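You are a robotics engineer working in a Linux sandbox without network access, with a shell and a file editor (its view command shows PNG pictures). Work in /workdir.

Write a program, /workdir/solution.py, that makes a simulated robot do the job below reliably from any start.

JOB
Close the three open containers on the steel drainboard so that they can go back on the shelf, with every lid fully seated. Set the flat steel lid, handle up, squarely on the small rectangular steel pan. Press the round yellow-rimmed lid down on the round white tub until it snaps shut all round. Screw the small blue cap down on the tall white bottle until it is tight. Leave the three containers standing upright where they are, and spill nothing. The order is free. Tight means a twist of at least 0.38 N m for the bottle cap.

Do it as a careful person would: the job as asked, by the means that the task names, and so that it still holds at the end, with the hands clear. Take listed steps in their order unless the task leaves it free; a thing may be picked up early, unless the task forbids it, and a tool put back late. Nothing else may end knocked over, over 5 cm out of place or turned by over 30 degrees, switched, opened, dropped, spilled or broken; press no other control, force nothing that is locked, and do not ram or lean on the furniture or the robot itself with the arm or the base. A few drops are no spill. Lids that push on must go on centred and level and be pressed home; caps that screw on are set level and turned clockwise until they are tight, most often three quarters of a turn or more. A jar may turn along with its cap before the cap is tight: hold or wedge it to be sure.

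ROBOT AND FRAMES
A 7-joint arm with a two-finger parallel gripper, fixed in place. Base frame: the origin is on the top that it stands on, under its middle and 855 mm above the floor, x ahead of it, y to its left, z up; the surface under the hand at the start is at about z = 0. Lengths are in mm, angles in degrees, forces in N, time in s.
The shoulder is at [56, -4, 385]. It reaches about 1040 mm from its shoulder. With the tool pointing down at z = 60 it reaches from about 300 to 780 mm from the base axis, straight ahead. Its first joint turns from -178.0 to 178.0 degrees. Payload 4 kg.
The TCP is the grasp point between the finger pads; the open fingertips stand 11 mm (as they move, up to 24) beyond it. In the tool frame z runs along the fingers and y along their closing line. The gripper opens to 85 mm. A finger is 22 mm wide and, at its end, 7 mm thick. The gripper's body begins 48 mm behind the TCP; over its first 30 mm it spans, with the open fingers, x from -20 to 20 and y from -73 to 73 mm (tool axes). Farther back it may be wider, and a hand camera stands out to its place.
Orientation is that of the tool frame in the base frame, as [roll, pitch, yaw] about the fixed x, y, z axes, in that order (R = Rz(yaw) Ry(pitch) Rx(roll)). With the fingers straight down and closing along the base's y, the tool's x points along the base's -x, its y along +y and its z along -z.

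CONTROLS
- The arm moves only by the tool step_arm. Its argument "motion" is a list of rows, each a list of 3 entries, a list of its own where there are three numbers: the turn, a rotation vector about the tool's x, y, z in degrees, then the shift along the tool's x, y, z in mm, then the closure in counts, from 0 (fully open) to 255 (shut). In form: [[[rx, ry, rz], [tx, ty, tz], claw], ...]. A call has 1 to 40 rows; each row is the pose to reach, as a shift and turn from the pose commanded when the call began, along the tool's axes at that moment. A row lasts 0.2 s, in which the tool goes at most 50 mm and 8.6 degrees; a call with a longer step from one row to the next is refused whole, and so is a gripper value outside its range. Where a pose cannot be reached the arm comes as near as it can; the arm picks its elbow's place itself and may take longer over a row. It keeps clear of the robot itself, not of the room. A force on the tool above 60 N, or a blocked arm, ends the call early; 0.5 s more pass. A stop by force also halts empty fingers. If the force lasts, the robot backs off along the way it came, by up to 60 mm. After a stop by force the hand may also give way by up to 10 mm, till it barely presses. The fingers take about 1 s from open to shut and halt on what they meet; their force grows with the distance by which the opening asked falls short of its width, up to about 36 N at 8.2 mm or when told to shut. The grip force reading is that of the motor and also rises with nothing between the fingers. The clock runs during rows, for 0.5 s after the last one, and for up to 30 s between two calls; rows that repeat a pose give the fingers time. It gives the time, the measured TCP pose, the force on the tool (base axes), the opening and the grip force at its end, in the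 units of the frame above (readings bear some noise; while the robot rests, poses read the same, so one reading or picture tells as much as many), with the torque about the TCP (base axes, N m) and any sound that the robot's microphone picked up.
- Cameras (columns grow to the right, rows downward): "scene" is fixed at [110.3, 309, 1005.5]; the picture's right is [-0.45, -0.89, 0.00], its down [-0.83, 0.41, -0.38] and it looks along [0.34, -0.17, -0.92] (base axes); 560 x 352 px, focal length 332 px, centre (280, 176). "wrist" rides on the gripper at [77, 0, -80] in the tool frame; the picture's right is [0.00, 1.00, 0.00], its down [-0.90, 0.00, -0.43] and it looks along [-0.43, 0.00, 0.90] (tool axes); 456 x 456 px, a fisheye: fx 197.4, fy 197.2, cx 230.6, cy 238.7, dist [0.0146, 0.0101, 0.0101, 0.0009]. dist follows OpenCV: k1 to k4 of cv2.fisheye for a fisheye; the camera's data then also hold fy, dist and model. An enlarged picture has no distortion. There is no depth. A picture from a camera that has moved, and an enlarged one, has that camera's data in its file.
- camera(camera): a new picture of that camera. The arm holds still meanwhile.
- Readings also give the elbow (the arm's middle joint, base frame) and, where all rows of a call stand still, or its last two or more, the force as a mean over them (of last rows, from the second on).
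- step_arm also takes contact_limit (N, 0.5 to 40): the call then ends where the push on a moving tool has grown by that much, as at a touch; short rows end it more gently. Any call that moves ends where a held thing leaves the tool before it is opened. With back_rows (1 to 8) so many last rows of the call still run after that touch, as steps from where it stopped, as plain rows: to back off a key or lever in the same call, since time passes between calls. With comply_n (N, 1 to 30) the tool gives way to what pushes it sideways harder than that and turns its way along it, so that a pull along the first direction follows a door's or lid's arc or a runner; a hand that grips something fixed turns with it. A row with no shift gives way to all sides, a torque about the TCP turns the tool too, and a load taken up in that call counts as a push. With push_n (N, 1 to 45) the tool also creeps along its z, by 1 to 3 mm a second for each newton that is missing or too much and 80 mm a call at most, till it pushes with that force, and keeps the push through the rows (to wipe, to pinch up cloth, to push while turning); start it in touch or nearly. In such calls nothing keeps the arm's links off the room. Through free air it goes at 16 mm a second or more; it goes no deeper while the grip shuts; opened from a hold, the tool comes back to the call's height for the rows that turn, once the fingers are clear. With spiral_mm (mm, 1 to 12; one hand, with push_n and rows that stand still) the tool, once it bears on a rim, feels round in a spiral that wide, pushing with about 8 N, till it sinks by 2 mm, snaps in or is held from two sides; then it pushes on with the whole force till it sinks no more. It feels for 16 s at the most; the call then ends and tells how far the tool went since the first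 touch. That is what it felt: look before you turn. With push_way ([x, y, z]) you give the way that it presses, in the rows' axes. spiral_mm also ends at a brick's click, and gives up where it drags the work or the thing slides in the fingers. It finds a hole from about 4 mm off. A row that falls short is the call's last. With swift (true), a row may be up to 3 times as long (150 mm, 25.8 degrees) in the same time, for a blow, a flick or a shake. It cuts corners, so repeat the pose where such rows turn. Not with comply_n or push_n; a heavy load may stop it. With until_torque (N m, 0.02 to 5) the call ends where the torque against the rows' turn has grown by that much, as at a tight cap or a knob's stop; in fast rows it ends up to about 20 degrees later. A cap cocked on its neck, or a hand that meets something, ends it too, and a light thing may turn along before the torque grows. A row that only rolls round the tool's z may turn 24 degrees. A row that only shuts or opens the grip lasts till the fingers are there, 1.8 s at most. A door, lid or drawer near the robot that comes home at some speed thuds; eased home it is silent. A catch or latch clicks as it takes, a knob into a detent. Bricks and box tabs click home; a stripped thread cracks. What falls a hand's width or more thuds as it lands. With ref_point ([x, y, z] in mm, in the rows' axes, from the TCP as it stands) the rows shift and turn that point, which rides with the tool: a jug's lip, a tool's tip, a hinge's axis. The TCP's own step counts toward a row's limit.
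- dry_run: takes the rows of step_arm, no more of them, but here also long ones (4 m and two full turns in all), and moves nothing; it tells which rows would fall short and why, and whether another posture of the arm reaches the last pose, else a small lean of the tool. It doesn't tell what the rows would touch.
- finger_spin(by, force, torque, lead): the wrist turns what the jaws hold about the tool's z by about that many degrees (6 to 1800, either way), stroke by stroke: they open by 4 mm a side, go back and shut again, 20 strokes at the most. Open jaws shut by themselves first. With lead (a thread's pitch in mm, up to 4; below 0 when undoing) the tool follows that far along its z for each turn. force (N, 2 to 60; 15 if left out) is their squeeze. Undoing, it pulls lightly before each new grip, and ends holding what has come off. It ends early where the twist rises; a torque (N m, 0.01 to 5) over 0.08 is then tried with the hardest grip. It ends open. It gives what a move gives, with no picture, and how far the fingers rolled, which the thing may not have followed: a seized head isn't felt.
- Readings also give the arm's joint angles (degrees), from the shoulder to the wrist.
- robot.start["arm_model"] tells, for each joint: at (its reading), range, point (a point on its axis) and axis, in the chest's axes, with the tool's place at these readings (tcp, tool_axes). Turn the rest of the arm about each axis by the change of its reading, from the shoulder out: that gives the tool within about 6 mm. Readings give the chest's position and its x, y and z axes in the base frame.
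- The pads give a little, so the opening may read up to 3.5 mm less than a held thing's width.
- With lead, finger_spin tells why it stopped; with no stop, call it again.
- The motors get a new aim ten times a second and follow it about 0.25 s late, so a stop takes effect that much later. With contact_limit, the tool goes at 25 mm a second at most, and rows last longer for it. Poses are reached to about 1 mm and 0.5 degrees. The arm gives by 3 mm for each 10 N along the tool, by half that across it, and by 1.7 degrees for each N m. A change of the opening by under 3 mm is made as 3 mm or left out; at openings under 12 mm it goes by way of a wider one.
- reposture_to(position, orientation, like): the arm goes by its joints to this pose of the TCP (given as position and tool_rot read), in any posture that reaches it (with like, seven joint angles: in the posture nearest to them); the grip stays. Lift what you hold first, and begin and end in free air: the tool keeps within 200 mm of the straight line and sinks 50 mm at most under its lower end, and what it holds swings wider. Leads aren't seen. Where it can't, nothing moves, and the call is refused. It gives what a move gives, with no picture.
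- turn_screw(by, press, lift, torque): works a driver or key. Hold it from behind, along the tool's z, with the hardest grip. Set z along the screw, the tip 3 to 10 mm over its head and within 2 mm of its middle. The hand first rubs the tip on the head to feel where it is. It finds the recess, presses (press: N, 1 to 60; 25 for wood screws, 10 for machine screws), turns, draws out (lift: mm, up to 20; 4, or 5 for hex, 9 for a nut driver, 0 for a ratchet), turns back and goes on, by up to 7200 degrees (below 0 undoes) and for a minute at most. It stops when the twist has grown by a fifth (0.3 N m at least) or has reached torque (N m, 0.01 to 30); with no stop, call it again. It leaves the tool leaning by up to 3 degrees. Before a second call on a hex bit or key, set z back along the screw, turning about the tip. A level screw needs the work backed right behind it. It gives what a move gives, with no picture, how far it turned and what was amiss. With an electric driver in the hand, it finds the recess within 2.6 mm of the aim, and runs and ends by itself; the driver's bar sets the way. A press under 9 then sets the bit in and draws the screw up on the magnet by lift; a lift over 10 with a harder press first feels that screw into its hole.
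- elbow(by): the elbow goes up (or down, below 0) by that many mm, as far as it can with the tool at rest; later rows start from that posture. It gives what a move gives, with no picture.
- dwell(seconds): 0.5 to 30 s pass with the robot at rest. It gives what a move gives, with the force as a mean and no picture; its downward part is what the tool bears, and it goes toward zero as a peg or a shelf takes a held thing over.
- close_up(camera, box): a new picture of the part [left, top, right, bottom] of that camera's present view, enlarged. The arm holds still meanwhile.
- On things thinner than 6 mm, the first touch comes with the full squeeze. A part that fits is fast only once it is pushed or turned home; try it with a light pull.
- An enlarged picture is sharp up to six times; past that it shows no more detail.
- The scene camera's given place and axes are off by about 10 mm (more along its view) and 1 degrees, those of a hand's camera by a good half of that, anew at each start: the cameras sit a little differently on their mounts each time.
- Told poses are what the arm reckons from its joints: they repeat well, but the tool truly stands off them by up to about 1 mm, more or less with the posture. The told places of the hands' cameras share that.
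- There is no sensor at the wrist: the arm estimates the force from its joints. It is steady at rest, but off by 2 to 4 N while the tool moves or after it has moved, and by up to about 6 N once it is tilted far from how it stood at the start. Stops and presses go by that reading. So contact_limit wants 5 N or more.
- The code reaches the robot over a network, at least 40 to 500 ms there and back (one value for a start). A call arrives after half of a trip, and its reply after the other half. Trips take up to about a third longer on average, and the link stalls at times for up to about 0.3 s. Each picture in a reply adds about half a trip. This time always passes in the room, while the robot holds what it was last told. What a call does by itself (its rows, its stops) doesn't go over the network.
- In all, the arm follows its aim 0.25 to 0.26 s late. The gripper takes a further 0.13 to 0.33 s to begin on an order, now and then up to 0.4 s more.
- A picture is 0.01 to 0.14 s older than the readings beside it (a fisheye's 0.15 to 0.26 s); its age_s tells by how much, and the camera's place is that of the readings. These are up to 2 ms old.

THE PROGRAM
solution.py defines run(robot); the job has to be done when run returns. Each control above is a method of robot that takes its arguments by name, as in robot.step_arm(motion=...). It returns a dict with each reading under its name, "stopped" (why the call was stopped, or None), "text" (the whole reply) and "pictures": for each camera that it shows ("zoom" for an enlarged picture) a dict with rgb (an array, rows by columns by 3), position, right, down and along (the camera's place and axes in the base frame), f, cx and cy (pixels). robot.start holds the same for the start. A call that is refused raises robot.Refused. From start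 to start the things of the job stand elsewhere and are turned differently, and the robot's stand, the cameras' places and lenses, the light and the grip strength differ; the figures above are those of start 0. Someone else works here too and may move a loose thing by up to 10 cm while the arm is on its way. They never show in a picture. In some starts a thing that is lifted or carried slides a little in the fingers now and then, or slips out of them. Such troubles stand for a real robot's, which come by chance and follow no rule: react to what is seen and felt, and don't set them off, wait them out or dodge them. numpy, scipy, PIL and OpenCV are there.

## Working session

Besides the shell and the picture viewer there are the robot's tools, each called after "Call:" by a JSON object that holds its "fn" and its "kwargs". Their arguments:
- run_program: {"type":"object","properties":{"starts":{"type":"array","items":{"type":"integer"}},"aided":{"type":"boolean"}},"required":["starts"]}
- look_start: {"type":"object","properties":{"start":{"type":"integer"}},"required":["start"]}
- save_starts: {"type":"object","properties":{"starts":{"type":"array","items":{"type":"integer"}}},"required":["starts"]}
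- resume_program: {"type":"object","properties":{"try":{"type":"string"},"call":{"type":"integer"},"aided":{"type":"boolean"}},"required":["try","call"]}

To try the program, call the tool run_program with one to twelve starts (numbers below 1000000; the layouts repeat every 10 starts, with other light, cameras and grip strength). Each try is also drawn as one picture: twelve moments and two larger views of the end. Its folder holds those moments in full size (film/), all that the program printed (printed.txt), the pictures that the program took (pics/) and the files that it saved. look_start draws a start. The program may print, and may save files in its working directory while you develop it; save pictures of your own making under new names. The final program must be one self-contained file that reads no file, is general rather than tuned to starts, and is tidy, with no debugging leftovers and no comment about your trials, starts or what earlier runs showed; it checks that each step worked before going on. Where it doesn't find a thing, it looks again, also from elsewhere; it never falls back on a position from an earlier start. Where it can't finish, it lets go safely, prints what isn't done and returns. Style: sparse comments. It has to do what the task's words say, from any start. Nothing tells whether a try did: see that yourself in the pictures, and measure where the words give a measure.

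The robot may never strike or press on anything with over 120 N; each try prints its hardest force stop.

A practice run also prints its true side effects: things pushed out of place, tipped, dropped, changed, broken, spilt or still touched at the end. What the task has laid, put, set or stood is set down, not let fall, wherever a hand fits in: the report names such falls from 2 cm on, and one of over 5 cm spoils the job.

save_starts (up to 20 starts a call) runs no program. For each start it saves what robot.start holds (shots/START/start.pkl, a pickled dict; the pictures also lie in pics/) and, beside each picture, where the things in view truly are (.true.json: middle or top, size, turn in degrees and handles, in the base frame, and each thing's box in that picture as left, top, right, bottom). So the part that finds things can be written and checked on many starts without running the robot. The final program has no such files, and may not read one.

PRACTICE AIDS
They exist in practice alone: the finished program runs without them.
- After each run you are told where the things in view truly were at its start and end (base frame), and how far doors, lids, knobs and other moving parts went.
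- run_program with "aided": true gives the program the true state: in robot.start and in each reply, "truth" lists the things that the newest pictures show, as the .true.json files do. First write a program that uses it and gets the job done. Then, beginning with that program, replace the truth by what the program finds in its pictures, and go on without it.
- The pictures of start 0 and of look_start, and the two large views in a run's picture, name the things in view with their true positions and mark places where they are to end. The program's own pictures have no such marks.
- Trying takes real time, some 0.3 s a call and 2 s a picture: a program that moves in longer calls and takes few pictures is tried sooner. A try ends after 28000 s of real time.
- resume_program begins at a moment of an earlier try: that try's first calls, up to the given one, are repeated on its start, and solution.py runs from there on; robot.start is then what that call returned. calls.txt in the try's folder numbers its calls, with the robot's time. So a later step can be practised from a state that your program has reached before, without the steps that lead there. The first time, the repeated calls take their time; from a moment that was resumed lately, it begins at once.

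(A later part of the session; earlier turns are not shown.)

```bash
cd /workdir && cat src/40_space.py src/45_things.py src/50_arm.py
```

```text
# The fixed surroundings as boxes (low corner, high corner) in the room frame: its origin is the
# basin's back corner at the drainboard, x points to the back wall and y away from the basin.
SINK_LENGTH, SINK_WIDTH, SINK_DIVIDER = 698.0, 425.0, 30.0
BOARD_MIDDLE, BOARD_REACH = (-290, 360, 0), 480
FAR = 3000
FURNITURE = np.array([
    [(-FAR, 0, -FAR), (FAR, FAR, 0)],                                # drainboard
    [(-FAR, -FAR, -FAR), (FAR, -SINK_WIDTH, 0)],                     # divider and beyond
    [(-FAR, -FAR, -FAR), (-SINK_LENGTH, FAR, 30)],                   # front rim
    [(-FAR, -FAR, -FAR), (FAR, FAR, -200)],                          # floor of the basin
    [(-30, -FAR, -FAR), (FAR, FAR, 12)],                             # back ledge with the hose
    [(42, -FAR, -FAR), (FAR, FAR, 175)],                             # back upstand
    [(70, -FAR, -FAR), (FAR, FAR, 215)],
    [(99, -FAR, -FAR), (FAR, FAR, FAR)],                             # wall
    [(-FAR, 726, -FAR), (FAR, FAR, 215)],                            # side upstand
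    [(-208, -FAR, 720), (FAR, FAR, FAR)],                            # shelf
    [(-150, 600, 650), (FAR, 700, FAR)],                             # its bracket
    [(-30, 600, 580), (FAR, 700, FAR)],
    [(-165, -400, -FAR), (FAR, -100, 260)],                          # taps and spout
], float)
STAND = np.array([(-110, -190, -FAR), (120, 200, 100)], float)
STAND_POSTS = [(-55, 155, 45, FAR), (60, 0, 55, 330)]
WANTED_GAP, MAY_STRAY, TALLEST = 45.0, 100.0, 245.0


def box_gaps(points, boxes):
    outside = np.maximum(boxes[:, 0] - points[..., None, :], points[..., None, :] - boxes[:, 1])
    return np.linalg.norm(np.maximum(outside, 0), axis=-1) + np.minimum(outside.max(-1), 0)


def post_gaps(points, posts):
    """Distances to upright cylinders given as rows of x, y, radius and top."""
    posts = np.array(posts, float)
    aside = np.linalg.norm(points[..., None, :2] - posts[:, :2], axis=-1) - posts[:, 2]
    above = points[..., None, 2] - posts[:, 3]
    return np.hypot(np.maximum(aside, 0), np.maximum(above, 0)) + np.minimum(np.maximum(aside, above), 0)


class Space:
    """Where the room and the loose things are; poses are (x, y, angle)."""

    def __init__(self, things):
        self.room, self.things, self.surveyed = None, list(things), False

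    def to_room(self, points):
        return (points - at(self.room, 0)) @ turn("z", self.room[2])

    def to_base(self, points):
        return np.asarray(points) @ turn("z", self.room[2]).T + at(self.room, 0)

    def posts(self, skip=()):
        if not self.surveyed:
            return [(*self.to_base(BOARD_MIDDLE)[:2], BOARD_REACH, TALLEST)]
        return [(*thing.pose[:2], radius, top + thing.foot) for thing in self.things
                if thing not in skip for radius, top in thing.bulk]

    def gaps(self, centres, radii, skip):
        """Clearances of the arm's balls from everything, one row for each posture."""
        size, outer = radii[:, None], centres[:, 7:]
        parts = [box_gaps(self.to_room(centres), FURNITURE) - size,
                 post_gaps(centres, self.posts(skip) + STAND_POSTS[:1]) - size,
                 post_gaps(outer, STAND_POSTS[1:]) - size[7:],
                 box_gaps(outer, STAND[None]) - size[7:],
                 np.linalg.norm(centres[:, 13:, None] - centres[:, None, :6], axis=-1) - size[13:] - radii[:6]]
        return np.hstack([part.reshape(len(centres), -1) for part in parts])

    def trespass(self, centres, radii, skip):
        """How deep the arm is in the room that a thing would take if it had been moved."""
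        widened = np.add(self.posts(skip), (0, 0, MAY_STRAY, 10))
        return np.maximum(radii[:, None] - post_gaps(centres, widened), 0).max(1).sum(1)

    def vacant(self, places, thing):
        """Whether the thing could be at these places (complex numbers)."""
        x, y, _ = np.moveaxis(self.to_room(np.dstack([places.real, places.imag, 0 * places.real])), -1, 0)
        free = (-SINK_LENGTH < x) & (x < 20) & (0 < y) & (y < 700)
        for other in self.things:
            if other.pose is not None and other not in (thing, thing.on):
                free &= np.abs(places - complex(*other.pose[:2])) > 0.75 * (other.radius + thing.radius)
        return free


LID_RINGS = [circle(58.2, 9.5, tone=yellowness), circle(48.2, 9.5, 1, tone=yellowness)]


@dataclass(eq=False)
class Thing:
    """A loose thing, with its looks from afar (rough) and from straight above (fine).

    Bulk (cylinders that hold it) and body (its white wall) are pairs of radius and height.
    """

    name: str
    radius: float
    top: float
    bulk: list
    rough: list
    fine: list
    least_score: float
    ranges: tuple
    body: tuple = ()
    square: bool = False
    seat: float = 0.0
    pose: np.ndarray = None
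    on: "Thing" = None
    sure: bool = False
    upside_down: bool = False

    @property
    def foot(self):
        return self.on.seat if self.on else 0.0

    @property
    def summit(self):
        return at(self.pose, self.foot + self.top)

    @property
    def span(self):
        return max(np.abs(outline.points).max() for outline in self.fine)

    def raised(self, outlines):
        return [replace(outline, z=outline.z + self.foot) for outline in outlines]


def make_things():
    """The things in the order in which they are looked for: the plainest to see come first."""
    lid = Thing("yellow lid", 59, 9.5, [(59, 10)], LID_RINGS[:1], LID_RINGS[:1], 0.35, (220, 280, 360))
    cap = Thing("blue cap", 22.5, 18, [(23, 18)], [circle(22.5, 12, tone=blueness)],
                [circle(22.2, 18, tone=blueness)], 0.35, (190, 250, 350))
    tub = Thing("tub", 55, 107, [(60, 112)], [circle(55, 107)], [circle(55.2, 107, signed=False)], 0.38,
                (210, 270, 330), body=((55, 105), (54, 90), (53, 70), (51, 40), (49, 15)), seat=101.5)
    rim = oblong((88, 81), 65, 20, signed=False)
    pan = Thing("pan", 81, 65, [(112, 68)], [rim, oblong((76.5, 69.5), 65, 14, signed=False)],
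                [rim, oblong((77.5, 70.5), 65, 16, 1)], 0.3, (260, 320, 380), square=True, seat=65)
    plate = Thing("steel lid", 80, 3.5, [(40, 36)],
                  [oblong((87, 80), 3.5), lines([(-30 + 5j, 30 + 5j), (30 - 5j, -30 - 5j)], 28, weight=0.5)],
                  [oblong((87, 80), 3.5, signed=False)], 0.28, (240, 300, 360), square=True)
    bottle = Thing("bottle", 40, 238, [(42, 205), (24, 242)], [circle(17, 238), circle(40, 170)],
                   [circle(16, 214, 1), circle(40, 172)], 0.38, (140, 170, 210), seat=224.5,
                   body=((17, 222), (29, 195), (40, 170), (40, 140), (40, 110), (40, 80), (40, 50), (40, 20)))
    return lid, cap, tub, pan, plate, bottle


NO_LOAD = np.zeros((0, 4))
WRIST_TORQUE = 12.5


def between(start, end, share):
    """Poses (positions, rotations) part of the way from start to end."""
    twist = Rotation.from_matrix(np.swapaxes(start[1], -1, -2) @ end[1]).as_rotvec()
    return start[0] + (end[0] - start[0]) * share, start[1] @ Rotation.from_rotvec(twist * share).as_matrix()


def steps(start, end, step, twist):
    angle = np.degrees(Rotation.from_matrix(np.swapaxes(start[1], -1, -2) @ end[1]).magnitude())
    return max(1, int(np.ceil(max(np.max(np.linalg.norm(end[0] - start[0], axis=-1)) / step, np.max(angle) / twist))))


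class Arm:
    """Moves the hand and keeps the newest readings."""

    def __init__(self, robot, space):
        self.robot, self.space = robot, space
        self.kinematics = Kinematics(robot.start)
        self.random = np.random.default_rng(0)
        self.opening, self.heard_snap = 85.0, False
        self.load, self.level_axis = NO_LOAD, None
        self.read(robot.start)

    def read(self, reply):
        self.position = np.array(reply["position"], float)
        self.rotation = turn("xyz", reply["tool_rot"])
        self.joints = np.array(reply["joint angles"], float)
        self.force = np.array(reply.get("mean force", reply["wrist_force"]), float)
        self.torque, self.width = np.array(reply["wrist_torque"], float), reply["width"]
        self.stopped = reply.get("stopped")
        self.heard_snap |= any(line.startswith("heard") and "snap" in line for line in reply["text"].splitlines())

    def move(self, position=None, rotation=None, opening=None, step=35.0, twist=8.0, hold=1, **options):
        """Goes straight to the pose; tells whether it was stopped on the way."""
        if opening is not None:
            self.opening = opening
        claw = int(round(255 * (1 - self.opening / 85)))
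        goal = (self.position if position is None else position, self.rotation if rotation is None else rotation)
        for _ in range(8):
            here = (self.position, self.rotation)
            count = steps(here, goal, step, twist)
            rows = []
            for k in ([*range(1, count + 1)] + [count] * hold)[:40]:
                place, frame = between(here, goal, k / count)
                rows.append([Rotation.from_matrix(here[1].T @ frame).as_rotvec(degrees=True).tolist(),
                             ((place - here[0]) @ here[1]).tolist(), claw])
            self.read(self.robot.step_arm(motion=rows, **options))
            if "left the tool" in str(self.stopped) and not len(self.load):
                continue
            if self.stopped or count <= 40:
                return bool(self.stopped)
        raise Trouble("the arm does not get to its aim")

    def go(self, position=None, rotation=None, opening=None, **options):
        """A move through free air that has to arrive."""
        for _ in range(3):
            if self.move(position, rotation, opening, **options):
                raise Trouble(f"the arm was stopped: {self.stopped}")
            miss = 0 if position is None else np.linalg.norm(self.position - position)
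            if miss < 0.6:
                break
        if miss > 3:
            raise Trouble("the arm did not reach its aim")

    def feel_to(self, position, **options):
        """Goes slowly to a place close to things."""
        self.go(position, contact_limit=10, **options)

    def touch(self, lowest):
        """Goes down till the hand meets something; tells whether it did."""
        start = self.position[2]
        for _ in range(2):
            met = self.move(at(self.position, lowest), step=1.0, contact_limit=5)
            if self.position[2] < start - 6:      # an earlier stop may come from the joints' friction
                break
        return met

    def rise(self, height):
        if self.position[2] < height - 5:
            self.move(at(self.position, height))

    def crowding(self, joints, hand, skip=()):
        """A cost for being near to things, and the least clearance."""
        centres, radii, tool = self.kinematics.balls(joints, hand)
        gaps = self.space.gaps(centres, radii, skip)
        cost = (np.maximum(WANTED_GAP - gaps, 0) ** 2).sum(1) / 100 + self.space.trespass(centres, radii, skip) / 25
        if self.level_axis is not None:
            cost += 60 * (1 - tool[:, 2] @ self.level_axis)
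        return cost, gaps.min(1)

    def plan(self, paths, bias=0.0, skip=(), opening=None, push=0.0):
        """Picks the best of some paths (lists of poses), and a posture to begin it in and push down with."""
        kinematics, tries = self.kinematics, max(24, 900 // len(paths))
        hand = hand_balls(self.opening if opening is None else opening)
        which = np.repeat(np.arange(len(paths)), tries)
        spread = np.resize([0] + [25, 60, 90] * (tries // 3), tries)[np.arange(len(which)) % tries, None]
        joints = np.clip(self.joints + spread * self.random.normal(size=(len(which), 7)), *kinematics.limits.T)
        legs = [tuple(np.array([path[k][part] for path in paths]) for part in (0, 1)) for k in range(len(paths[0]))]
        joints, usable = kinematics.inverse(joints, legs[0][0][which], legs[0][1][which], 30)
        first, worst = joints, np.zeros(len(which))
        cost = np.abs(joints - self.joints).sum(1) / 40 + (np.zeros(len(paths)) + bias)[which]
        for start, end in zip(legs[:1] + legs, legs):
            count = steps(start, end, 30, 15)
            shape = (np.vstack([hand, self.load]), ()) if start is end else (hand, skip)
            for k in range(1, count + 1):
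                which, joints, first, cost, worst = (a[usable] for a in (which, joints, first, cost, worst))
                if not len(which):
                    raise NoRoom("no room for the arm")
                positions, rotations = between(start, end, k / count)
                moved, usable = kinematics.inverse(joints, positions[which], rotations[which], 3)
                crowding, gap = self.crowding(moved, *shape)
                leeway = kinematics.leeway(moved)
                strain = np.maximum(push * kinematics.wrist_lever(moved) - WRIST_TORQUE, 0) if push else 0
                worst = np.maximum(worst, crowding + np.maximum(25 - leeway, 0) ** 2 / 15 + 5 * strain)
                cost += np.abs(moved - joints).sum(1) / 80
                usable &= (gap > -2) & (leeway > 3)
                joints = moved
        if not usable.any():
            raise NoRoom("no room for the arm")
        best = np.argmin(np.where(usable, cost + worst, np.inf))
        return which[best], first[best]

    def route(self, goal):
        """Postures that lead clear of everything to the goal."""
        hand = np.vstack([hand_balls(self.opening), self.load])

        def along(knots, step):
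            legs = np.diff(knots, axis=1)
            postures = knots[:, :3, None] + legs[:, :, None] * np.linspace(0, 1, int(np.abs(legs).max() / step) + 3)[:, None]
            crowding, gap = (a.reshape(len(knots), 3, -1) for a in self.crowding(postures.reshape(-1, 7), hand))
            return (np.linalg.norm(legs, axis=2) * (1 + crowding.mean(2) / 4)).sum(1), crowding.max((1, 2)), gap.min((1, 2))

        allowed = min(12, self.crowding(np.array([self.joints, goal]), hand)[1].min() - 3)
        best = mean = self.joints + (goal - self.joints) * np.array([[1 / 3], [2 / 3]])
        spread = np.full((2, 7), 3 + np.abs(goal - self.joints).max() / 5)
        for attempt in range(32):
            vias = np.clip(mean + spread * self.random.normal(size=(60, 2, 7)), *self.kinematics.limits.T)
            vias[0] = best
            knots = np.concatenate([np.tile(self.joints, (60, 1, 1)), vias, np.tile(goal, (60, 1, 1))], 1)
            cost, _, gap = along(knots, 9)
            order = np.argsort(cost + (gap < allowed) * (300 - 5 * gap))
            best, mean, spread = vias[order[0]], vias[order[:8]].mean(0), vias[order[:8]].std(0) + 2
            _, worst, gap = along(knots[order[:1]], 1.5)
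            if gap[0] >= allowed and (attempt >= 6 or worst[0] < 1):
                return knots[order[0]]
            if attempt % 8 == 7:
                spread += 30
        raise NoRoom("no free way for the arm")

    def travel(self, paths, **options):
        """Goes to the first pose of the best path and returns that path's index."""
        index, goal = self.plan(paths, **options)
        knots = self.route(goal)
        if np.abs(np.diff(knots, 2, axis=0)).max() < 1e-6:
            knots = knots[[0, -1]]
        for start, end in zip(knots, knots[1:]):
            count = int(np.abs(end - start).max() / 35) + 1
            for k in range(1, count + 1):
                self.reposture(start + (end - start) * k / count)
        self.go(*paths[index][0])
        return index

    def reposture(self, joints):
        position, rotation = (part[0] for part in self.kinematics.forward(joints[None])[:2])
        angles = Rotation.from_matrix(rotation).as_euler("xyz", degrees=True)
        try:
            self.read(self.robot.reposture_to(position=position.tolist(), orientation=angles.tolist(), like=joints.tolist()))
        except self.robot.Refused:
            self.move(position, rotation)
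        if self.stopped:
            raise Trouble(f"the arm was stopped: {self.stopped}")
```

```bash
cd /workdir && cat src/60_eyes.py src/70_scout.py
```

```text
ROOM_OUTLINES = [
    lines([(-SINK_LENGTH, 0)], 0, weight=2),
    lines([(0, -SINK_WIDTH * 1j), (-SINK_WIDTH * 1j, -SINK_LENGTH - SINK_WIDTH * 1j),
           (-SINK_LENGTH - SINK_WIDTH * 1j, -SINK_LENGTH),
           (-SINK_LENGTH - (SINK_WIDTH + SINK_DIVIDER) * 1j, -(SINK_WIDTH + SINK_DIVIDER) * 1j)], 0, weight=2),
    lines([(42 + 48j, 42 + 418j)], 125, tone=blueness),                                  # the poster
    lines([(32 + 48j, 52 + 48j), (52 + 418j, 32 + 418j)], 65, tone=blueness, weight=0.7),
    lines([(42 - 400j, 42 + 700j)], 145, signed=False),                                  # the upstands
    lines([(-SINK_LENGTH + 726j, 42 + 726j)], 210, signed=False),
]
STAND_BALLS = np.array([(x, y, 60, 85) for x in (-50, 60) for y in (-130, 0, 140)]
                       + [(60, 0, z, 60) for z in (150, 250, 330)]
                       + [(-55, 155, z, 40) for z in range(100, 900, 40)], float)
PADS = np.array([0.0, 0.0, 17.0])


class Eyes:
    """Takes pictures and finds things in them."""

    def __init__(self, robot, arm):
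        self.robot, self.arm, self.space = robot, arm, arm.space
        self.error = np.zeros(6)
        self.lens = robot.start["pictures"]["wrist"]
        self.offset = (self.lens["position"] - arm.position) @ arm.rotation
        self.axes = {key: self.lens[key] @ arm.rotation for key in ("right", "down", "along")}

    def on_hand(self, picture):
        """The picture as seen from where the hand is now."""
        pose = {key: self.arm.rotation @ axis for key, axis in self.axes.items()}
        pose["position"] = self.arm.position + self.arm.rotation @ self.offset
        return View({**picture, **pose}).mount(self.error)

    def view(self, picture, camera):
        """A wide picture with the robot masked out."""
        view = self.on_hand(picture) if camera == "wrist" else View(picture)
        hand = np.vstack([hand_balls(self.arm.width), self.arm.load])
        centres, radii, _ = self.arm.kinematics.balls(self.arm.joints[None], hand)
        return view.hide(centres[0], radii + 6).hide(STAND_BALLS[:, :3], STAND_BALLS[:, 3])

    def look(self):
        return self.view(self.robot.camera(camera="wrist")["pictures"]["wrist"], "wrist")

    def close_up(self, point, radius):
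        """An enlarged picture of the ball around this point."""
        wide = self.on_hand(self.lens)
        half = wide.focal[0] * np.arctan(radius / np.linalg.norm(point - wide.place))
        middle = np.clip(wide.project(point), half, len(wide.rgb) - half)
        reply = self.robot.close_up(camera="wrist", box=[int(v) for v in (*(middle - half), *(middle + half))])
        return self.on_hand(reply["pictures"]["zoom"])

    def in_hand(self, thing, base, axis, play):
        """The base and axis (tool frame) of a held round thing, which may have slid and tilted by its play."""
        arm, outline = self.arm, thing.fine[0]
        rims = [(point.real, point.imag, z) for point in outline.points[::2] for z in (0, outline.z)]
        rims = base - PADS + rims @ swing(UP, axis).T
        clarity = silhouette(self.close_up(arm.position + arm.rotation @ base, 1.6 * thing.radius), outline.tone)

        def moved(shares):
            return PADS + shares[:3] * play[:3], Rotation.from_rotvec(shares[3:] * play[3:], degrees=True).as_matrix()

        def cost(shares):
            pivot, tilt = moved(shares)
            return 0.02 * shares @ shares - clarity(arm.position + (pivot + rims @ tilt.T) @ arm.rotation.T)

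        best = differential_evolution(cost, [(-1, 1)] * 6, popsize=8, tol=0.003, polish=False, seed=0, x0=np.zeros(6))
        if best.fun > -0.15:
            raise Trouble(f"the {thing.name} is not to be seen between the fingers")
        pivot, tilt = moved(best.x)
        return pivot + tilt @ (base - PADS), tilt @ axis

    def roll_in_hand(self, plate):
        """How far the held steel lid has rolled about the rod of its handle."""
        rod, along = self.arm.position, self.arm.rotation[:, 0]
        view, scores = self.close_up(rod, 130), {}
        place, axes = view.place, view.axes
        for roll in range(-42, 43, 6):
            spin = Rotation.from_rotvec(roll * along, degrees=True).as_matrix()
            view.place, view.axes = rod + spin @ (place - rod), spin @ axes
            scores[roll] = max(match([view], [replace(plate.fine[0], z=rod[2] - below)], rod, 6, 1.5, [bearing(along)])[1]
                               for below in range(27, 52, 4))
        return max(scores, key=scores.get)

    def shows_underside(self, lid):
        """The yellow lid has a label on its top only."""
        spots = lid.summit + 20 * np.array([[heading(angle) for angle in ALL_ROUND]])
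        return np.median(yellowness(self.close_up(lid.summit, 80).sample(spots)[0])) > 0.5

    def find_room(self, views):
        """A first estimate; the robot stands on the front part of the drainboard."""
        found = [match(views, ROOM_OUTLINES, turn("z", angle) @ (550, -350, 0), 360, 16, [angle])
                 for angle in range(-90, 91, 3)]
        self.space.room = max(found, key=lambda result: result[1])[0]
        self.refine_room(views)

    def refine_room(self, views):
        room = self.space.room
        self.space.room = match(views, ROOM_OUTLINES, room, 60, 5, room[2] + np.arange(-4, 4.1, 0.5))[0]

    def refine_edge(self, view):
        """Shifts the room so that the basin's edge lies where this view shows it."""
        points = view.cast(trace(view, lines([(-420, -160)], 0), self.space.room, 20), 0)
        if len(points) < 25:
            raise Trouble("the basin's edge is not to be seen")
        self.space.room[:2] = self.space.to_base((0, np.median(self.space.to_room(points)[:, 1]), 0))[:2]


# Place of the hand (room frame), yaw and lean for each view of the board.
SURVEY = [((-340, 520, 400), -20, 25), ((-340, 290, 400), 0, 25), ((-340, 60, 400), 20, 25),
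          ((-260, 130, 330), 90, 0), ((-240, 370, 320), 90, 0), ((-260, 590, 320), 90, 0)]
# Change of yaw, sideways shift and least distance for each view of the calibration.
CALIBRATION = [(0, 0, 400), (0, 0, 220), (0, 130, 220), (120, -130, 220), (120, 0, 220), (240, 0, 220), (200, 0, 400)]
CAMERA_OUT, CAMERA_BACK = 77.0, 80.0


def overlook(thing, yaw, distance, beyond=0.0, across=0.0):
    """The pose that has the hand camera at that distance above the thing, or somewhat aside of it."""
    return thing.summit + turn("z", yaw) @ (CAMERA_OUT + beyond, across, distance - CAMERA_BACK), downward(yaw)


def descents(thing, heights, yaws=ALL_ROUND):
    """Paths that begin with a view of the thing and come down on it through these heights."""
    views = [overlook(thing, yaw, distance) for distance in thing.ranges for yaw in yaws]
    return [[(place, tool)] + [(at(thing.pose, z), tool) for z in (place[2], *heights)] for place, tool in views]


class Scout:
    """Carries the hand camera about and keeps the poses of the things true."""

    def __init__(self, arm, eyes, bottle):
        self.arm, self.eyes, self.space, self.bottle = arm, eyes, arm.space, bottle
        self.views, self.misses, self.calibrated = [], [], False

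    def survey(self):
        """Looks over the whole board and finds everything anew."""
        space, yaws = self.space, np.arange(-45, 46, 15)
        self.arm.rise(330)
        self.views, space.surveyed = [], False
        for place, yaw, lean in SURVEY:
            tools = [downward(space.room[2] + yaw + more) @ turn("y", -lean) for more in yaws]
            with suppress(Trouble):
                self.arm.travel([[(space.to_base(place), tool)] for tool in tools], bias=np.abs(yaws) / 4)
                self.views.append(self.eyes.look())
        if len(self.views) < 3:
            raise Trouble("too few views of the board")
        if not self.calibrated:
            self.eyes.refine_room(self.views)
        self.search()

    def search(self):
        """A thing that was seen from close by, and not missed since, is looked for only near its place."""
        things = self.space.things
        former = {thing: thing.pose for thing in things}
        for thing in things:
            thing.pose = None
        for thing in things:
            if any(other.on is thing for other in things):
                continue
            region = (former[thing], MAY_STRAY + 15) if thing.sure else (self.space.to_base(BOARD_MIDDLE), BOARD_REACH)
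            angles, found = np.arange(0, 180, 6) if thing.square else (0.0,), {}
            for support in {thing.on} if thing.sure else {thing.on, None}:
                thing.on = support
                found[support] = match(self.views, thing.raised(thing.rough), *region, 5, angles,
                                       self.likelihood(thing, self.views))
            thing.on = max(found, key=lambda support: found[support][1])
            thing.pose = found[thing.on][0]
            if thing.on:
                thing.on.pose = former[thing.on] if apart(former[thing.on], thing.pose) < thing.on.radius else thing.pose
        for thing in things:
            thing.pose = former[thing] if thing.pose is None else thing.pose
        self.space.surveyed = True

    def likelihood(self, thing, views=()):
        def bonus(places):
            score = -2.0 * ~self.space.vacant(places, thing)
            if views and not thing.sure:
                score -= sum(0.25 * (np.abs(places - complex(*pose[:2])) < 40) for who, pose in self.misses if who is thing)
            return score + (pale_body(views, thing.body, places) if views and thing.body else 0)
        return bonus

    def calibrate(self, lid):
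        """Finds how the hand camera sits, from views all round the yellow lid."""
        yaw, views, edges = None, [], []
        for more, across, nearest in CALIBRATION:
            yaws = ALL_ROUND if yaw is None else yaw + more + np.arange(-30, 31, 15)
            distances = np.arange(nearest, 401, 60)
            with suppress(NoRoom):
                paths = [[overlook(lid, a, distance, across=across)] for distance in distances for a in yaws]
                index = self.arm.travel(paths, bias=np.repeat(distances, len(yaws)) / 15)
                yaw = yaws[index] if yaw is None else yaw
                views.append(self.eyes.close_up(lid.summit, 90))
                pose, score = match(views[-1:], LID_RINGS, lid.pose, 40, 2)
                if score < lid.least_score:
                    raise self.lost(lid)
                lid.pose = pose
                edges += [(views[-1], outline, trace(views[-1], outline, pose, 5)) for outline in LID_RINGS]

        def misfit(guess):
            misses = [offsets_from(outline, (*guess[6:], 0), view.mount(guess[:6]).cast(pixels, outline.z))
                      for view, outline, pixels in edges]
            return np.r_[np.concatenate(misses), guess[:3] / 2, guess[3:6] * 5]

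        result = least_squares(misfit, np.r_[np.zeros(6), lid.pose[:2]], loss="soft_l1")
        if len(views) < 5 or np.abs(result.fun[:-6]).mean() > 0.6:
            raise Trouble("the views of the yellow lid do not agree")
        self.eyes.error = result.x[:6]
        self.eyes.refine_room([view.mount(self.eyes.error) for view in self.views])
        self.eyes.refine_edge(min(self.views, key=lambda view: self.space.to_room(view.place)[1]))
        self.search()
        self.calibrated = True

    def sight(self, thing, reach, strictness=1.0):
        """The thing's pose as seen from where the hand is, if it is within reach of the known one."""
        view = self.eyes.look() if reach > 40 else self.eyes.close_up(thing.summit, thing.span + 20)
        angles = (0.0,)
        if thing.square:
            near = np.arange(-9, 9.1, 1.5)
            angles = thing.pose[2] + (np.arange(-90, 90, 3) if reach > 40 else np.r_[near, near + 90])
        outlines = thing.raised(thing.fine)
        pose, score = match([view], outlines, thing.pose, reach, 1.5 + reach // 100, angles, self.likelihood(thing))
        pose, share = fit(view, outlines, pose)
        if score > strictness * thing.least_score and share > strictness * 0.65:
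            return pose * (1, 1, thing.square)

    def approach(self, thing, make_paths, bias=0.0, strictness=1.0, wary=True, **options):
        """Goes to the start of the best path, looks at the thing from there and gives the path for its true pose."""
        missed, wary = [], wary and self.bottle not in (thing, thing.on)
        for _ in range(6):
            paths = make_paths()
            starts = np.array([path[0][0] for path in paths])
            shunned = sum(np.linalg.norm(starts - place, axis=1) < 90 for place in missed)
            index = self.arm.travel(paths, bias=bias + starts[:, 2] / 20 + 40 * shunned, **options)
            pose = self.sight(thing, 30, strictness)
            seen = pose is not None
            pose = pose if seen else self.sight(thing, 115, 0.7 * strictness)
            if pose is None:
                missed.append(starts[index])
                if len(missed) == 2:
                    break
                continue
            steady = seen and apart(pose, thing.pose) < 14 and abs(pose[2] - thing.pose[2]) < 12
            if thing.on and apart(pose, thing.pose) > 30:
                thing.on.pose = pose
            thing.pose, thing.sure = pose, steady
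            if steady and wary and self.bottle_strayed(paths[index]):
                wary = False
                self.find(self.bottle)
            elif steady:
                return make_paths()[index]
        raise self.lost(thing)

    def lost(self, thing):
        """Notes that the thing has to be searched for elsewhere."""
        self.misses.append((thing, thing.pose))
        thing.sure = False
        return Trouble(f"the {thing.name} is not where it was seen")

    def find(self, thing):
        self.approach(thing, lambda: [path[:1] for path in descents(thing, ())])

    def bottle_strayed(self, path):
        """Whether the bottle, which tips at a touch, seems to have been moved close to this path."""
        bottle, hand = self.bottle, hand_balls(self.arm.opening)
        gaps = [post_gaps(place + hand[:, :3] @ tool.T, [(*bottle.pose[:2], bottle.radius + MAY_STRAY, bottle.top)])
                - hand[:, 3:] for place, tool in path]
        if len(path) == 1 or np.min(gaps) > 0:
            return False
        views = [self.eyes.look()]
        there, around = (match(views, bottle.rough, bottle.pose, reach, 4, bonus=self.likelihood(bottle, views))[1]
                         for reach in (16, 108))
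        return around > there + 0.15

    def confirm(self, thing, within=6.0):
        """A last look from close by."""
        pose = self.sight(thing, 12, 0.4)
        if pose is None or apart(pose, thing.pose) > within:
            raise Moved(f"the {thing.name} is no longer in its place")
```

```bash
cd /workdir && cat src/80_jobs.py
```

```text
# Heights of the TCP (mm) and the width between the pads at each grip.
CAP_GRIP, CAP_WIDTH = 25.0, 44.5
HANDLE_GRIP, HANDLE_WIDTH = 31.0, 7.6
RIM_GRIP, RIM_WIDTH = 5.5, 9.2
FINGERTIP = 24.4
LID_AHEAD = 69.4          # from the TCP to the middle of the pinched lid
LID_INSIDE = 22.0         # from the basin's edge to the middle of the lid, ready for the pinch
DRAG_SHARE = 0.9          # how far the lid follows the fingertips that drag it
LAY_TILT, LAY_HEIGHT, LAY_BEYOND = 11.0, 110.5, 7.0
CAP_SET, CAP_DOWN = 226.0, 241.0      # the cap's underside when set on, and its top when screwed down
PRESS_FORCE, LEAST_PRESS = 53.0, 42.0     # each newton holds the bottle by about 0.01 N m
# How far a held thing may shift (mm) and tilt (degrees) along and about the tool's axes.
LID_PLAY, CAP_PLAY = np.array([12, 2, 10, 35, 0, 8]), np.array([10, 1, 12, 0, 0, 0])
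PLATE_BALLS = np.array([(x, y, 33, 35) for x in (-58, 0, 58) for y in (-52, 0, 52)], float)


def cap_grip(place, foot, upright, lean, back=0.0):
    """The pose that holds the cap with its underside at that height, or lies so far back from it."""
    tool = upright @ turn("y", lean)
    return at(place, foot + 9 + abs(lean) / 10) - (CAP_GRIP - 9 + back) * tool[:, 2], tool


def cap_press(top, yaw, above):
    """The pose, with the hand nearly level, that lays both fingertips on the rim of the cap's top."""
    tool = downward(yaw) @ turn("y", 82)
    return top + above * UP - tool @ (-11, 0, 23), tool


class Worker:
    """Does the three jobs. Each can be begun again wherever it broke off."""

    def __init__(self, robot):
        self.things = make_things()
        self.lid, self.cap, self.tub, self.pan, self.plate, self.bottle = self.things
        self.space = Space(self.things)
        self.arm = Arm(robot, self.space)
        self.eyes = eyes = Eyes(robot, self.arm)
        eyes.find_room([eyes.view(picture, camera) for camera, picture in robot.start["pictures"].items()])
        self.scout = Scout(self.arm, eyes, self.bottle)
        self.held, self.way_in, self.grasp, self.cap_down = None, None, None, False

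    def attempt(self, job):
        for _ in range(6):
            try:
                self.clear_hand()
                if not self.space.surveyed:
                    self.scout.survey()
                if not self.scout.calibrated:
                    self.scout.calibrate(self.lid)
                job()
                return True
            except (Trouble, self.arm.robot.Refused) as trouble:
                print(f"Trouble: {trouble}")
                with suppress(Trouble, self.arm.robot.Refused):
                    self.clear_hand()
                self.space.surveyed &= isinstance(trouble, Moved)
        return False

    def grip(self, thing, width, balls, way_in):
        arm = self.arm
        arm.move(opening=0, hold=2)
        if abs(arm.width - width) > 3:
            arm.move(opening=width + 20, hold=2)
            raise self.scout.lost(thing)
        self.held, self.way_in = (thing, width), way_in
        base, axis = (thing.summit, -UP) if thing.upside_down else (at(thing.pose, thing.foot), UP)
        self.grasp = (base - arm.position) @ arm.rotation, axis @ arm.rotation
        arm.load, arm.level_axis = np.array(balls, float), self.grasp[1]
        self.space.things.remove(thing)

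    def check_grip(self):
        thing, width = self.held
        if abs(self.arm.width - width) > 3:
            raise Trouble(f"the {thing.name} has slipped out")

    def aim(self, place, axis, play):
        """The pose that has the held thing's base and axis there, by how it now sits in the fingers."""
        self.check_grip()
        base, own = self.eyes.in_hand(self.held[0], *self.grasp, play)
        tool = swing(self.arm.rotation @ own, axis) @ self.arm.rotation
        return place - tool @ base, tool

    def hand_over(self, sure=True):
        """The held thing is no longer carried; it lies on its container if it was over that."""
        arm, thing = self.arm, self.held[0]
        container = {self.lid: self.tub, self.cap: self.bottle, self.plate: self.pan}[thing]
        if apart(arm.position + arm.rotation @ self.grasp[0], container.pose) < container.radius:
            thing.on, thing.pose = container, container.pose
        else:
            thing.on = None
        thing.sure, self.held = sure, None
        arm.load, arm.level_axis = NO_LOAD, None
        self.space.things = list(self.things)

    def clear_hand(self):
        """Sets a held thing back where it was taken, and withdraws."""
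        arm = self.arm
        if self.held and abs(arm.width - self.held[1]) < 3:
            arm.rise(arm.position[2] + 40)
            arm.travel([self.way_in])
            for place, tool in self.way_in[1:]:
                if arm.move(place, tool, contact_limit=8):
                    break
        if self.held:
            arm.move(opening=self.held[1] + 20, hold=2)
            self.hand_over(sure=False)
        if arm.position[2] < 290:
            arm.move(arm.position - 45 * arm.rotation[:, 2], step=8)
            arm.rise(290)

    # The tub

    def close_tub(self):
        if not self.lid.on:
            self.scout.find(self.tub)
            self.slide_lid_over_edge()
            self.pinch_lid()
            self.lay_lid()
        self.press_lid()

    def pinch_paths(self, middle):
        paths = []
        for yaw in self.space.room[2] + np.arange(50, 131, 10):
            for side in (1, -1):
                grip = at(middle, RIM_GRIP) - LID_AHEAD * heading(yaw)
                back = grip - 45 * heading(yaw)
                paths.append([(place, sideways(yaw, side)) for place in (at(back, 170), back, grip, at(grip, 170))])
        return paths

    def place_at_edge(self):
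        """Where the lid should overhang the basin: near, with a free way there and room for the pinch."""
        lid, space = self.lid, self.space
        x = space.to_room(lid.summit)[0]
        places = [space.to_base((spot, LID_INSIDE, 0)) for spot in (x, *range(-440, -199, 40))]
        options = [(place, path) for place in places for path in self.pinch_paths(place)]
        bias = []
        for place, path in options:
            gaps = post_gaps(np.linspace(lid.summit, place, 12), space.posts([lid])).min(1) - lid.radius
            bias.append(apart(place, lid.pose) / 12 + 10 * max(0, min(gaps[0], 12) - gaps.min()))
        return options[self.arm.plan([path for _, path in options], np.array(bias), [lid], 40)[0]][0]

    def slide_lid_over_edge(self):
        """The lid is too wide for the jaws and too flat to get under, so it is slid till it overhangs."""
        arm, lid, level = self.arm, self.lid, self.lid.top + FINGERTIP
        goal = self.place_at_edge()
        arm.move(opening=0)

        def paths():
            return [path + [(at(goal, z), path[0][1]) for z in (level, 60)] for path in descents(lid, (level,))]

        for _ in range(6):
            path = self.scout.approach(lid, paths, skip=[lid])
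            along, inside, _ = self.space.to_room(at(lid.pose, 0)) - self.space.to_room(goal)
            if abs(inside) < 6 and abs(along) < 20:
                lid.upside_down = self.eyes.shows_underside(lid)
                return
            way, left = heading(bearing(goal - lid.pose)), apart(goal, lid.pose)
            stroke = min(left / DRAG_SHARE + 2, left + LID_INSIDE - 5, 150)
            arm.go(*path[1])
            arm.feel_to(at(lid.pose - (8 + stroke / 10) * way, level + 12))
            self.scout.confirm(lid)
            if not arm.touch(FINGERTIP + 1):
                raise Moved("the fingers missed the yellow lid")
            arm.move(arm.position - 3 * UP, step=2)
            arm.move(arm.position + stroke * way, step=12, contact_limit=20)
            arm.move(arm.position + 20 * UP, step=5)
            arm.rise(150)
            lid.pose = lid.pose + DRAG_SHARE * stroke * way
        raise Trouble("the yellow lid does not slide to the edge")

    def pinch_lid(self):
        arm, lid = self.arm, self.lid
        arm.move(opening=40)
        paths = self.pinch_paths(lid.pose)
        path = paths[arm.travel(paths, skip=[lid])]
        self.scout.confirm(lid, 10)
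        arm.feel_to(path[1][0])
        arm.feel_to(path[2][0], step=6)
        self.grip(lid, RIM_WIDTH, [(0, 0, LID_AHEAD, 60)], path[:1:-1])
        arm.feel_to(at(arm.position, 15))
        arm.feel_to(at(arm.position + 45 * heading(self.space.room[2] + 90), 55))
        arm.go(at(arm.position, 150), step=15)
        self.check_grip()

    def lay_lid(self):
        """The far side of the lid is hooked over the rim; the near side drops on as the fingers draw back."""
        arm, tub = self.arm, self.tub
        side = np.sign(self.grasp[1][1])
        for _ in range(3):
            paths = []
            for yaw in ALL_ROUND:
                tool, back = sideways(yaw, side, LAY_TILT - 3), -45 * heading(yaw)
                low = at(tub.pose, LAY_HEIGHT + 18) - LID_AHEAD * heading(yaw)
                paths.append([(place, tool) for place in (at(low, 230), low, low + back, at(low + back, 200))])
            yaw = ALL_ROUND[arm.travel(paths, skip=[tub], opening=16)]
            self.check_grip()
            with suppress(Moved):
                self.scout.confirm(tub, 10)
                break
            self.scout.find(tub)
        else:
            raise Trouble("the tub is not to be seen under the lid")
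        axis = turn("z", yaw) @ turn("y", LAY_TILT) @ UP
        for above in (45, 17):
            place, tool = self.aim(at(tub.pose + LAY_BEYOND * heading(yaw), LAY_HEIGHT), axis, LID_PLAY)
            arm.feel_to(place + above * UP, rotation=tool)
        arm.move(place, step=2, contact_limit=6)
        arm.move(arm.position - (LAY_BEYOND + 2) * heading(yaw), step=1.5)
        self.check_grip()
        arm.move(opening=16, hold=3)
        arm.heard_snap = False
        arm.move(arm.position - 45 * arm.rotation[:, 2], step=50, hold=2)      # briskly, or the tub is dragged along
        arm.move(opening=0)
        if arm.width > RIM_WIDTH / 2:
            raise Trouble("the yellow lid stays between the fingers")
        self.hand_over()
        self.lid.upside_down = False
        arm.rise(200)

    def press_lid(self):
        """Feels whether the lid lies level, rubs it towards its high side if not, and presses it all round."""
        arm, lid = self.arm, self.lid
        level = self.tub.top + 5 + FINGERTIP
        ring = 42 * np.array([heading(angle) for angle in range(0, 360, 60)])
        arm.move(opening=0)

        def paths():
            return [path + [(path[-1][0] + size * spot, path[-1][1]) for spot in ring]
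                    for size in (1, 0.5) for path in descents(lid, (level,), ALL_ROUND[::2])]

        def feel(spot, push=None):
            arm.feel_to(at(spot, level + 12))
            if not arm.touch(level - 10):
                raise Moved("the fingers missed the yellow lid")
            if push:
                arm.move(hold=7, push_n=push)
            height = arm.position[2]
            arm.move(at(spot, level + 14), step=5)
            return height

        for _ in range(6):
            path = self.scout.approach(lid, paths, np.repeat((0, 60), len(paths()) // 2), 0.75, skip=[lid, self.tub])
            arm.go(*path[1])
            arm.go(path[2][0] + 30 * UP)
            slope = np.array([feel(spot) for spot, _ in path[3::2]]) @ ring[::2] / 63
            print("slope", slope)
            if np.linalg.norm(slope) < 1:
                heights = [feel(spot, 35) for spot, _ in path[2:]]
                print("tub", arm.heard_snap, np.round(heights, 1) - FINGERTIP)
                if arm.heard_snap and np.ptp(heights) < 1.5:
                    return
            else:
                way = heading(bearing(slope))
                arm.feel_to(at(lid.pose - 20 * way, level + 12))
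                arm.touch(level - 10)
                arm.move(arm.position + 14 * way, step=2, push_n=6)
            arm.move(arm.position + 40 * UP, step=10)
        raise Trouble("the yellow lid does not snap shut")

    # The pan

    def close_pan(self):
        arm, plate, pan = self.arm, self.plate, self.pan
        if not plate.on:
            self.scout.find(pan)
        self.take_plate()
        self.lift_plate()
        path = self.scout.approach(pan, self.ways_to_pan, strictness=0.5, wary=False, skip=[pan], opening=30)
        self.check_grip()
        if abs(self.eyes.roll_in_hand(plate)) > 12:
            raise Trouble("the steel lid hangs askew")
        arm.go(*path[1], step=20)
        self.set_plate(*path[2])
        self.scout.find(plate)
        print("plate", plate.pose - pan.pose)
        if apart(plate.pose, pan.pose) > 2.5 or abs(wrap(plate.pose[2] - pan.pose[2], 180)) > 2:
            raise Moved("the steel lid does not sit squarely")

    def ways_to_pan(self):
        """The held lid hides what is under it, so these paths begin beside the pan."""
        pan, paths = self.pan, []
        for distance in (160, 200, 300):
            for yaw in pan.pose[2] + ALL_ROUND:
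                place, tool = overlook(pan, yaw, distance, 0.4 * distance - 20)
                square = downward(yaw - wrap(yaw - pan.pose[2], 180))
                paths.append([(place, tool)] + [(at(pan.pose, z), square) for z in (place[2], pan.seat + HANDLE_GRIP + 32)])
        return paths

    def take_plate(self):
        arm, plate = self.arm, self.plate
        height = plate.foot + HANDLE_GRIP
        arm.move(opening=40)
        path = self.scout.approach(plate, lambda: descents(plate, (height + 30, height), plate.pose[2] + np.array([0, 180])), skip=[plate, plate.on])
        arm.go(*path[1])
        arm.feel_to(path[2][0])
        self.scout.confirm(plate)
        arm.feel_to(path[3][0])
        self.grip(plate, HANDLE_WIDTH, PLATE_BALLS, path[1:])

    def lift_plate(self):
        """Draws the lid out from under what may overhang it before it goes up."""
        arm, space = self.arm, self.space
        rim = np.array([(point.real, point.imag, 20) for point in self.plate.fine[0].points]) @ arm.rotation.T
        shifts = np.array([size * heading(angle) for size in (0, 15, 30, 45) for angle in ALL_ROUND])
        points = arm.position + rim + shifts[:, None]
        gaps = np.dstack([box_gaps(points, STAND[None]), box_gaps(space.to_room(points), FURNITURE),
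                          post_gaps(points, space.posts())]).min(1)
        shift = shifts[np.argmin((np.maximum(12 - gaps, 0) ** 2).sum(1) + np.linalg.norm(shifts, axis=1))]
        arm.feel_to(arm.position + 10 * UP)
        arm.feel_to(arm.position + shift + 5 * UP)
        arm.go(arm.position + 95 * UP, step=15)
        self.check_grip()

    def set_plate(self, place, tool):
        arm = self.arm
        arm.feel_to(place, rotation=tool)
        if not arm.touch(self.pan.seat + HANDLE_GRIP - 10):
            raise Trouble("the steel lid does not meet the pan")
        self.check_grip()
        arm.move(opening=40, hold=2)
        self.hand_over()
        arm.rise(180)

    # The bottle

    def close_bottle(self):
        if not self.cap.on:
            self.scout.find(self.bottle)
            self.set_cap(self.take_cap())
        if not self.cap_down:
            self.run_cap_down()
        self.tighten_cap()

    def take_cap(self):
        """Grips the cap, leaning away from a close neighbour if need be; gives the lean."""
        arm, cap, leans = self.arm, self.cap, (0, 25, -25)

        def paths():
            return [[(place, tool)] + [cap_grip(cap.pose, 0, tool, lean, back) for back in (place[2] - 25, 30, 0)]
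                    for lean in leans for (place, tool), _ in descents(cap, ())]

        arm.move(opening=65)
        path = self.scout.approach(cap, paths, np.repeat(np.abs(leans), len(paths()) // 3), skip=[cap])
        arm.go(*path[1])
        arm.feel_to(path[2][0])
        self.scout.confirm(cap)
        arm.feel_to(path[3][0])
        self.grip(cap, CAP_WIDTH, [(0, 0, 16, 24)], path[1:])
        arm.feel_to(path[2][0])
        arm.go(*path[1], step=15)
        self.check_grip()
        return round(np.degrees(np.arcsin(path[3][1][2, 0])))

    def set_cap(self, lean):
        """Lets go only once the cap has sunk over the neck."""
        arm, bottle = self.arm, self.bottle

        def paths():
            views = [path[0] for path in descents(bottle, ())]
            return [[view] + [cap_grip(bottle.pose, z, view[1], lean) for z in (bottle.top + 20, CAP_SET)] for view in views]

        for aside in (0, 0, 3, -3):
            path = self.scout.approach(bottle, paths, skip=[bottle], opening=60)
            arm.go(*path[1], step=20)
            place, tool = self.aim(at(bottle.pose + aside * path[0][1][:, 0], CAP_SET), UP, CAP_PLAY)
            arm.go(place + 20 * UP, tool, step=15)
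            met = arm.touch(place[2] - 6)
            self.check_grip()
            print("set", met, arm.position - place)
            if met and arm.position[2] < place[2] + 4:
                arm.move(opening=60, hold=2)
                self.hand_over()
                arm.move(arm.position + 35 * UP, step=8)
                return
            arm.go(place + 45 * UP, step=8)
        raise Trouble("the blue cap does not go onto the neck")

    def run_cap_down(self):
        """Turns the cap by its wall till it is on its seat."""
        arm, cap, stroke = self.arm, self.cap, 128
        height = cap.foot + CAP_GRIP - 2
        arm.move(opening=60)

        def paths():
            return [path + [(path[-1][0], path[-1][1] @ turn("z", stroke * share)) for share in (0.5, 1)]
                    for path in descents(cap, (height + 30, height))]

        path = self.scout.approach(cap, paths, skip=[cap, self.bottle])
        arm.go(*path[1])
        arm.go(*path[2], step=15)
        self.scout.confirm(cap)
        place, tool = path[3]
        arm.feel_to(place)
        for _ in range(2):
            arm.move(rotation=tool, twist=20)
            arm.move(opening=0, hold=2)
            if abs(arm.width - CAP_WIDTH) > 2:
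                arm.move(opening=60, hold=2)
                raise Trouble("the blue cap is not level on the neck")
            arm.move(hold=4, push_n=12)
            arm.move(rotation=arm.rotation @ turn("z", stroke), push_n=12, twist=20)
            print("stroke", arm.position - place, arm.torque, arm.width)
            arm.move(hold=4, push_n=1)
            arm.move(opening=60)
        arm.move(arm.position + 35 * UP, step=8)
        cap.pose, self.cap_down = at(arm.position, 0), True

    def tighten_cap(self):
        """The bottle is held by pressing it down on the board, through the fingertips that turn the cap."""
        arm, cap, stroke = self.arm, self.cap, 14
        arm.move(opening=35)
        self.scout.find(cap)
        top = at(cap.pose, CAP_DOWN)
        paths = [[cap_press(top, yaw - stroke * strokes, above) for strokes, above in ((0, 60), (0, 12), (0, 0), (3, 0), (3, 60))]
                 for yaw in ALL_ROUND]
        path = paths[arm.travel(paths, skip=[cap, self.bottle], push=PRESS_FORCE)]
        self.scout.confirm(cap)
        arm.feel_to(path[1][0])
        free, firm_strokes = arm.force, 0
        met = arm.touch(path[2][0][2] - 6)
        print("flat touch", met, arm.position - path[2][0], free, arm.joints, 1000 * arm.kinematics.wrist_lever(arm.joints[None]))
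        self.cap_down = met and arm.position[2] < path[2][0][2] + 2.2
        if self.cap_down:
            upright, pivot = arm.rotation[2], (top - arm.position) @ arm.rotation
            spin = Rotation.from_rotvec(-stroke * upright, degrees=True).as_matrix()
            for _ in range(3):
                if firm_strokes < 2 and self.bear_down(PRESS_FORCE, free, upright) > LEAST_PRESS:
                    arm.move(rotation=arm.rotation @ spin, hold=0, ref_point=pivot.tolist())
                    firm_strokes += (arm.force - free)[2] > LEAST_PRESS
                    print("swung", arm.force - free, arm.position - path[2][0], arm.width, arm.stopped)
            self.bear_down(0, free, upright)
        arm.move(arm.position + 60 * UP, step=8)
        if firm_strokes < 2:
            raise Trouble("the blue cap is not tight")

    def bear_down(self, force, free, upright):
        """Brings the push near to that force, as far as the wrist can, and keeps it straight; gives the push."""
        arm = self.arm
        for _ in range(7):
            before = arm.force - free
            missing = force - max(arm.force[2], before[2])
            if abs(missing) < 3:
                break
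            arm.move(arm.position + at(before / 2.5, 0) - np.clip(missing / 2.3, -6, 10) * arm.rotation @ upright, step=3)
            print("  push", arm.force - free, arm.position, arm.width)
            if abs((arm.force - free - before)[2]) < min(abs(missing) / 5, 3):
                break
        return (arm.force - free)[2]


def run(robot):
    worker = Worker(robot)
    jobs = {"the tub": worker.close_tub, "the pan": worker.close_pan, "the bottle": worker.close_bottle}
    undone = [name for name, job in jobs.items() if not worker.attempt(job)]
    with suppress(Trouble):
        worker.clear_hand()
    print(f"Not closed: {', '.join(undone)}." if undone else "All three containers are closed.")
```

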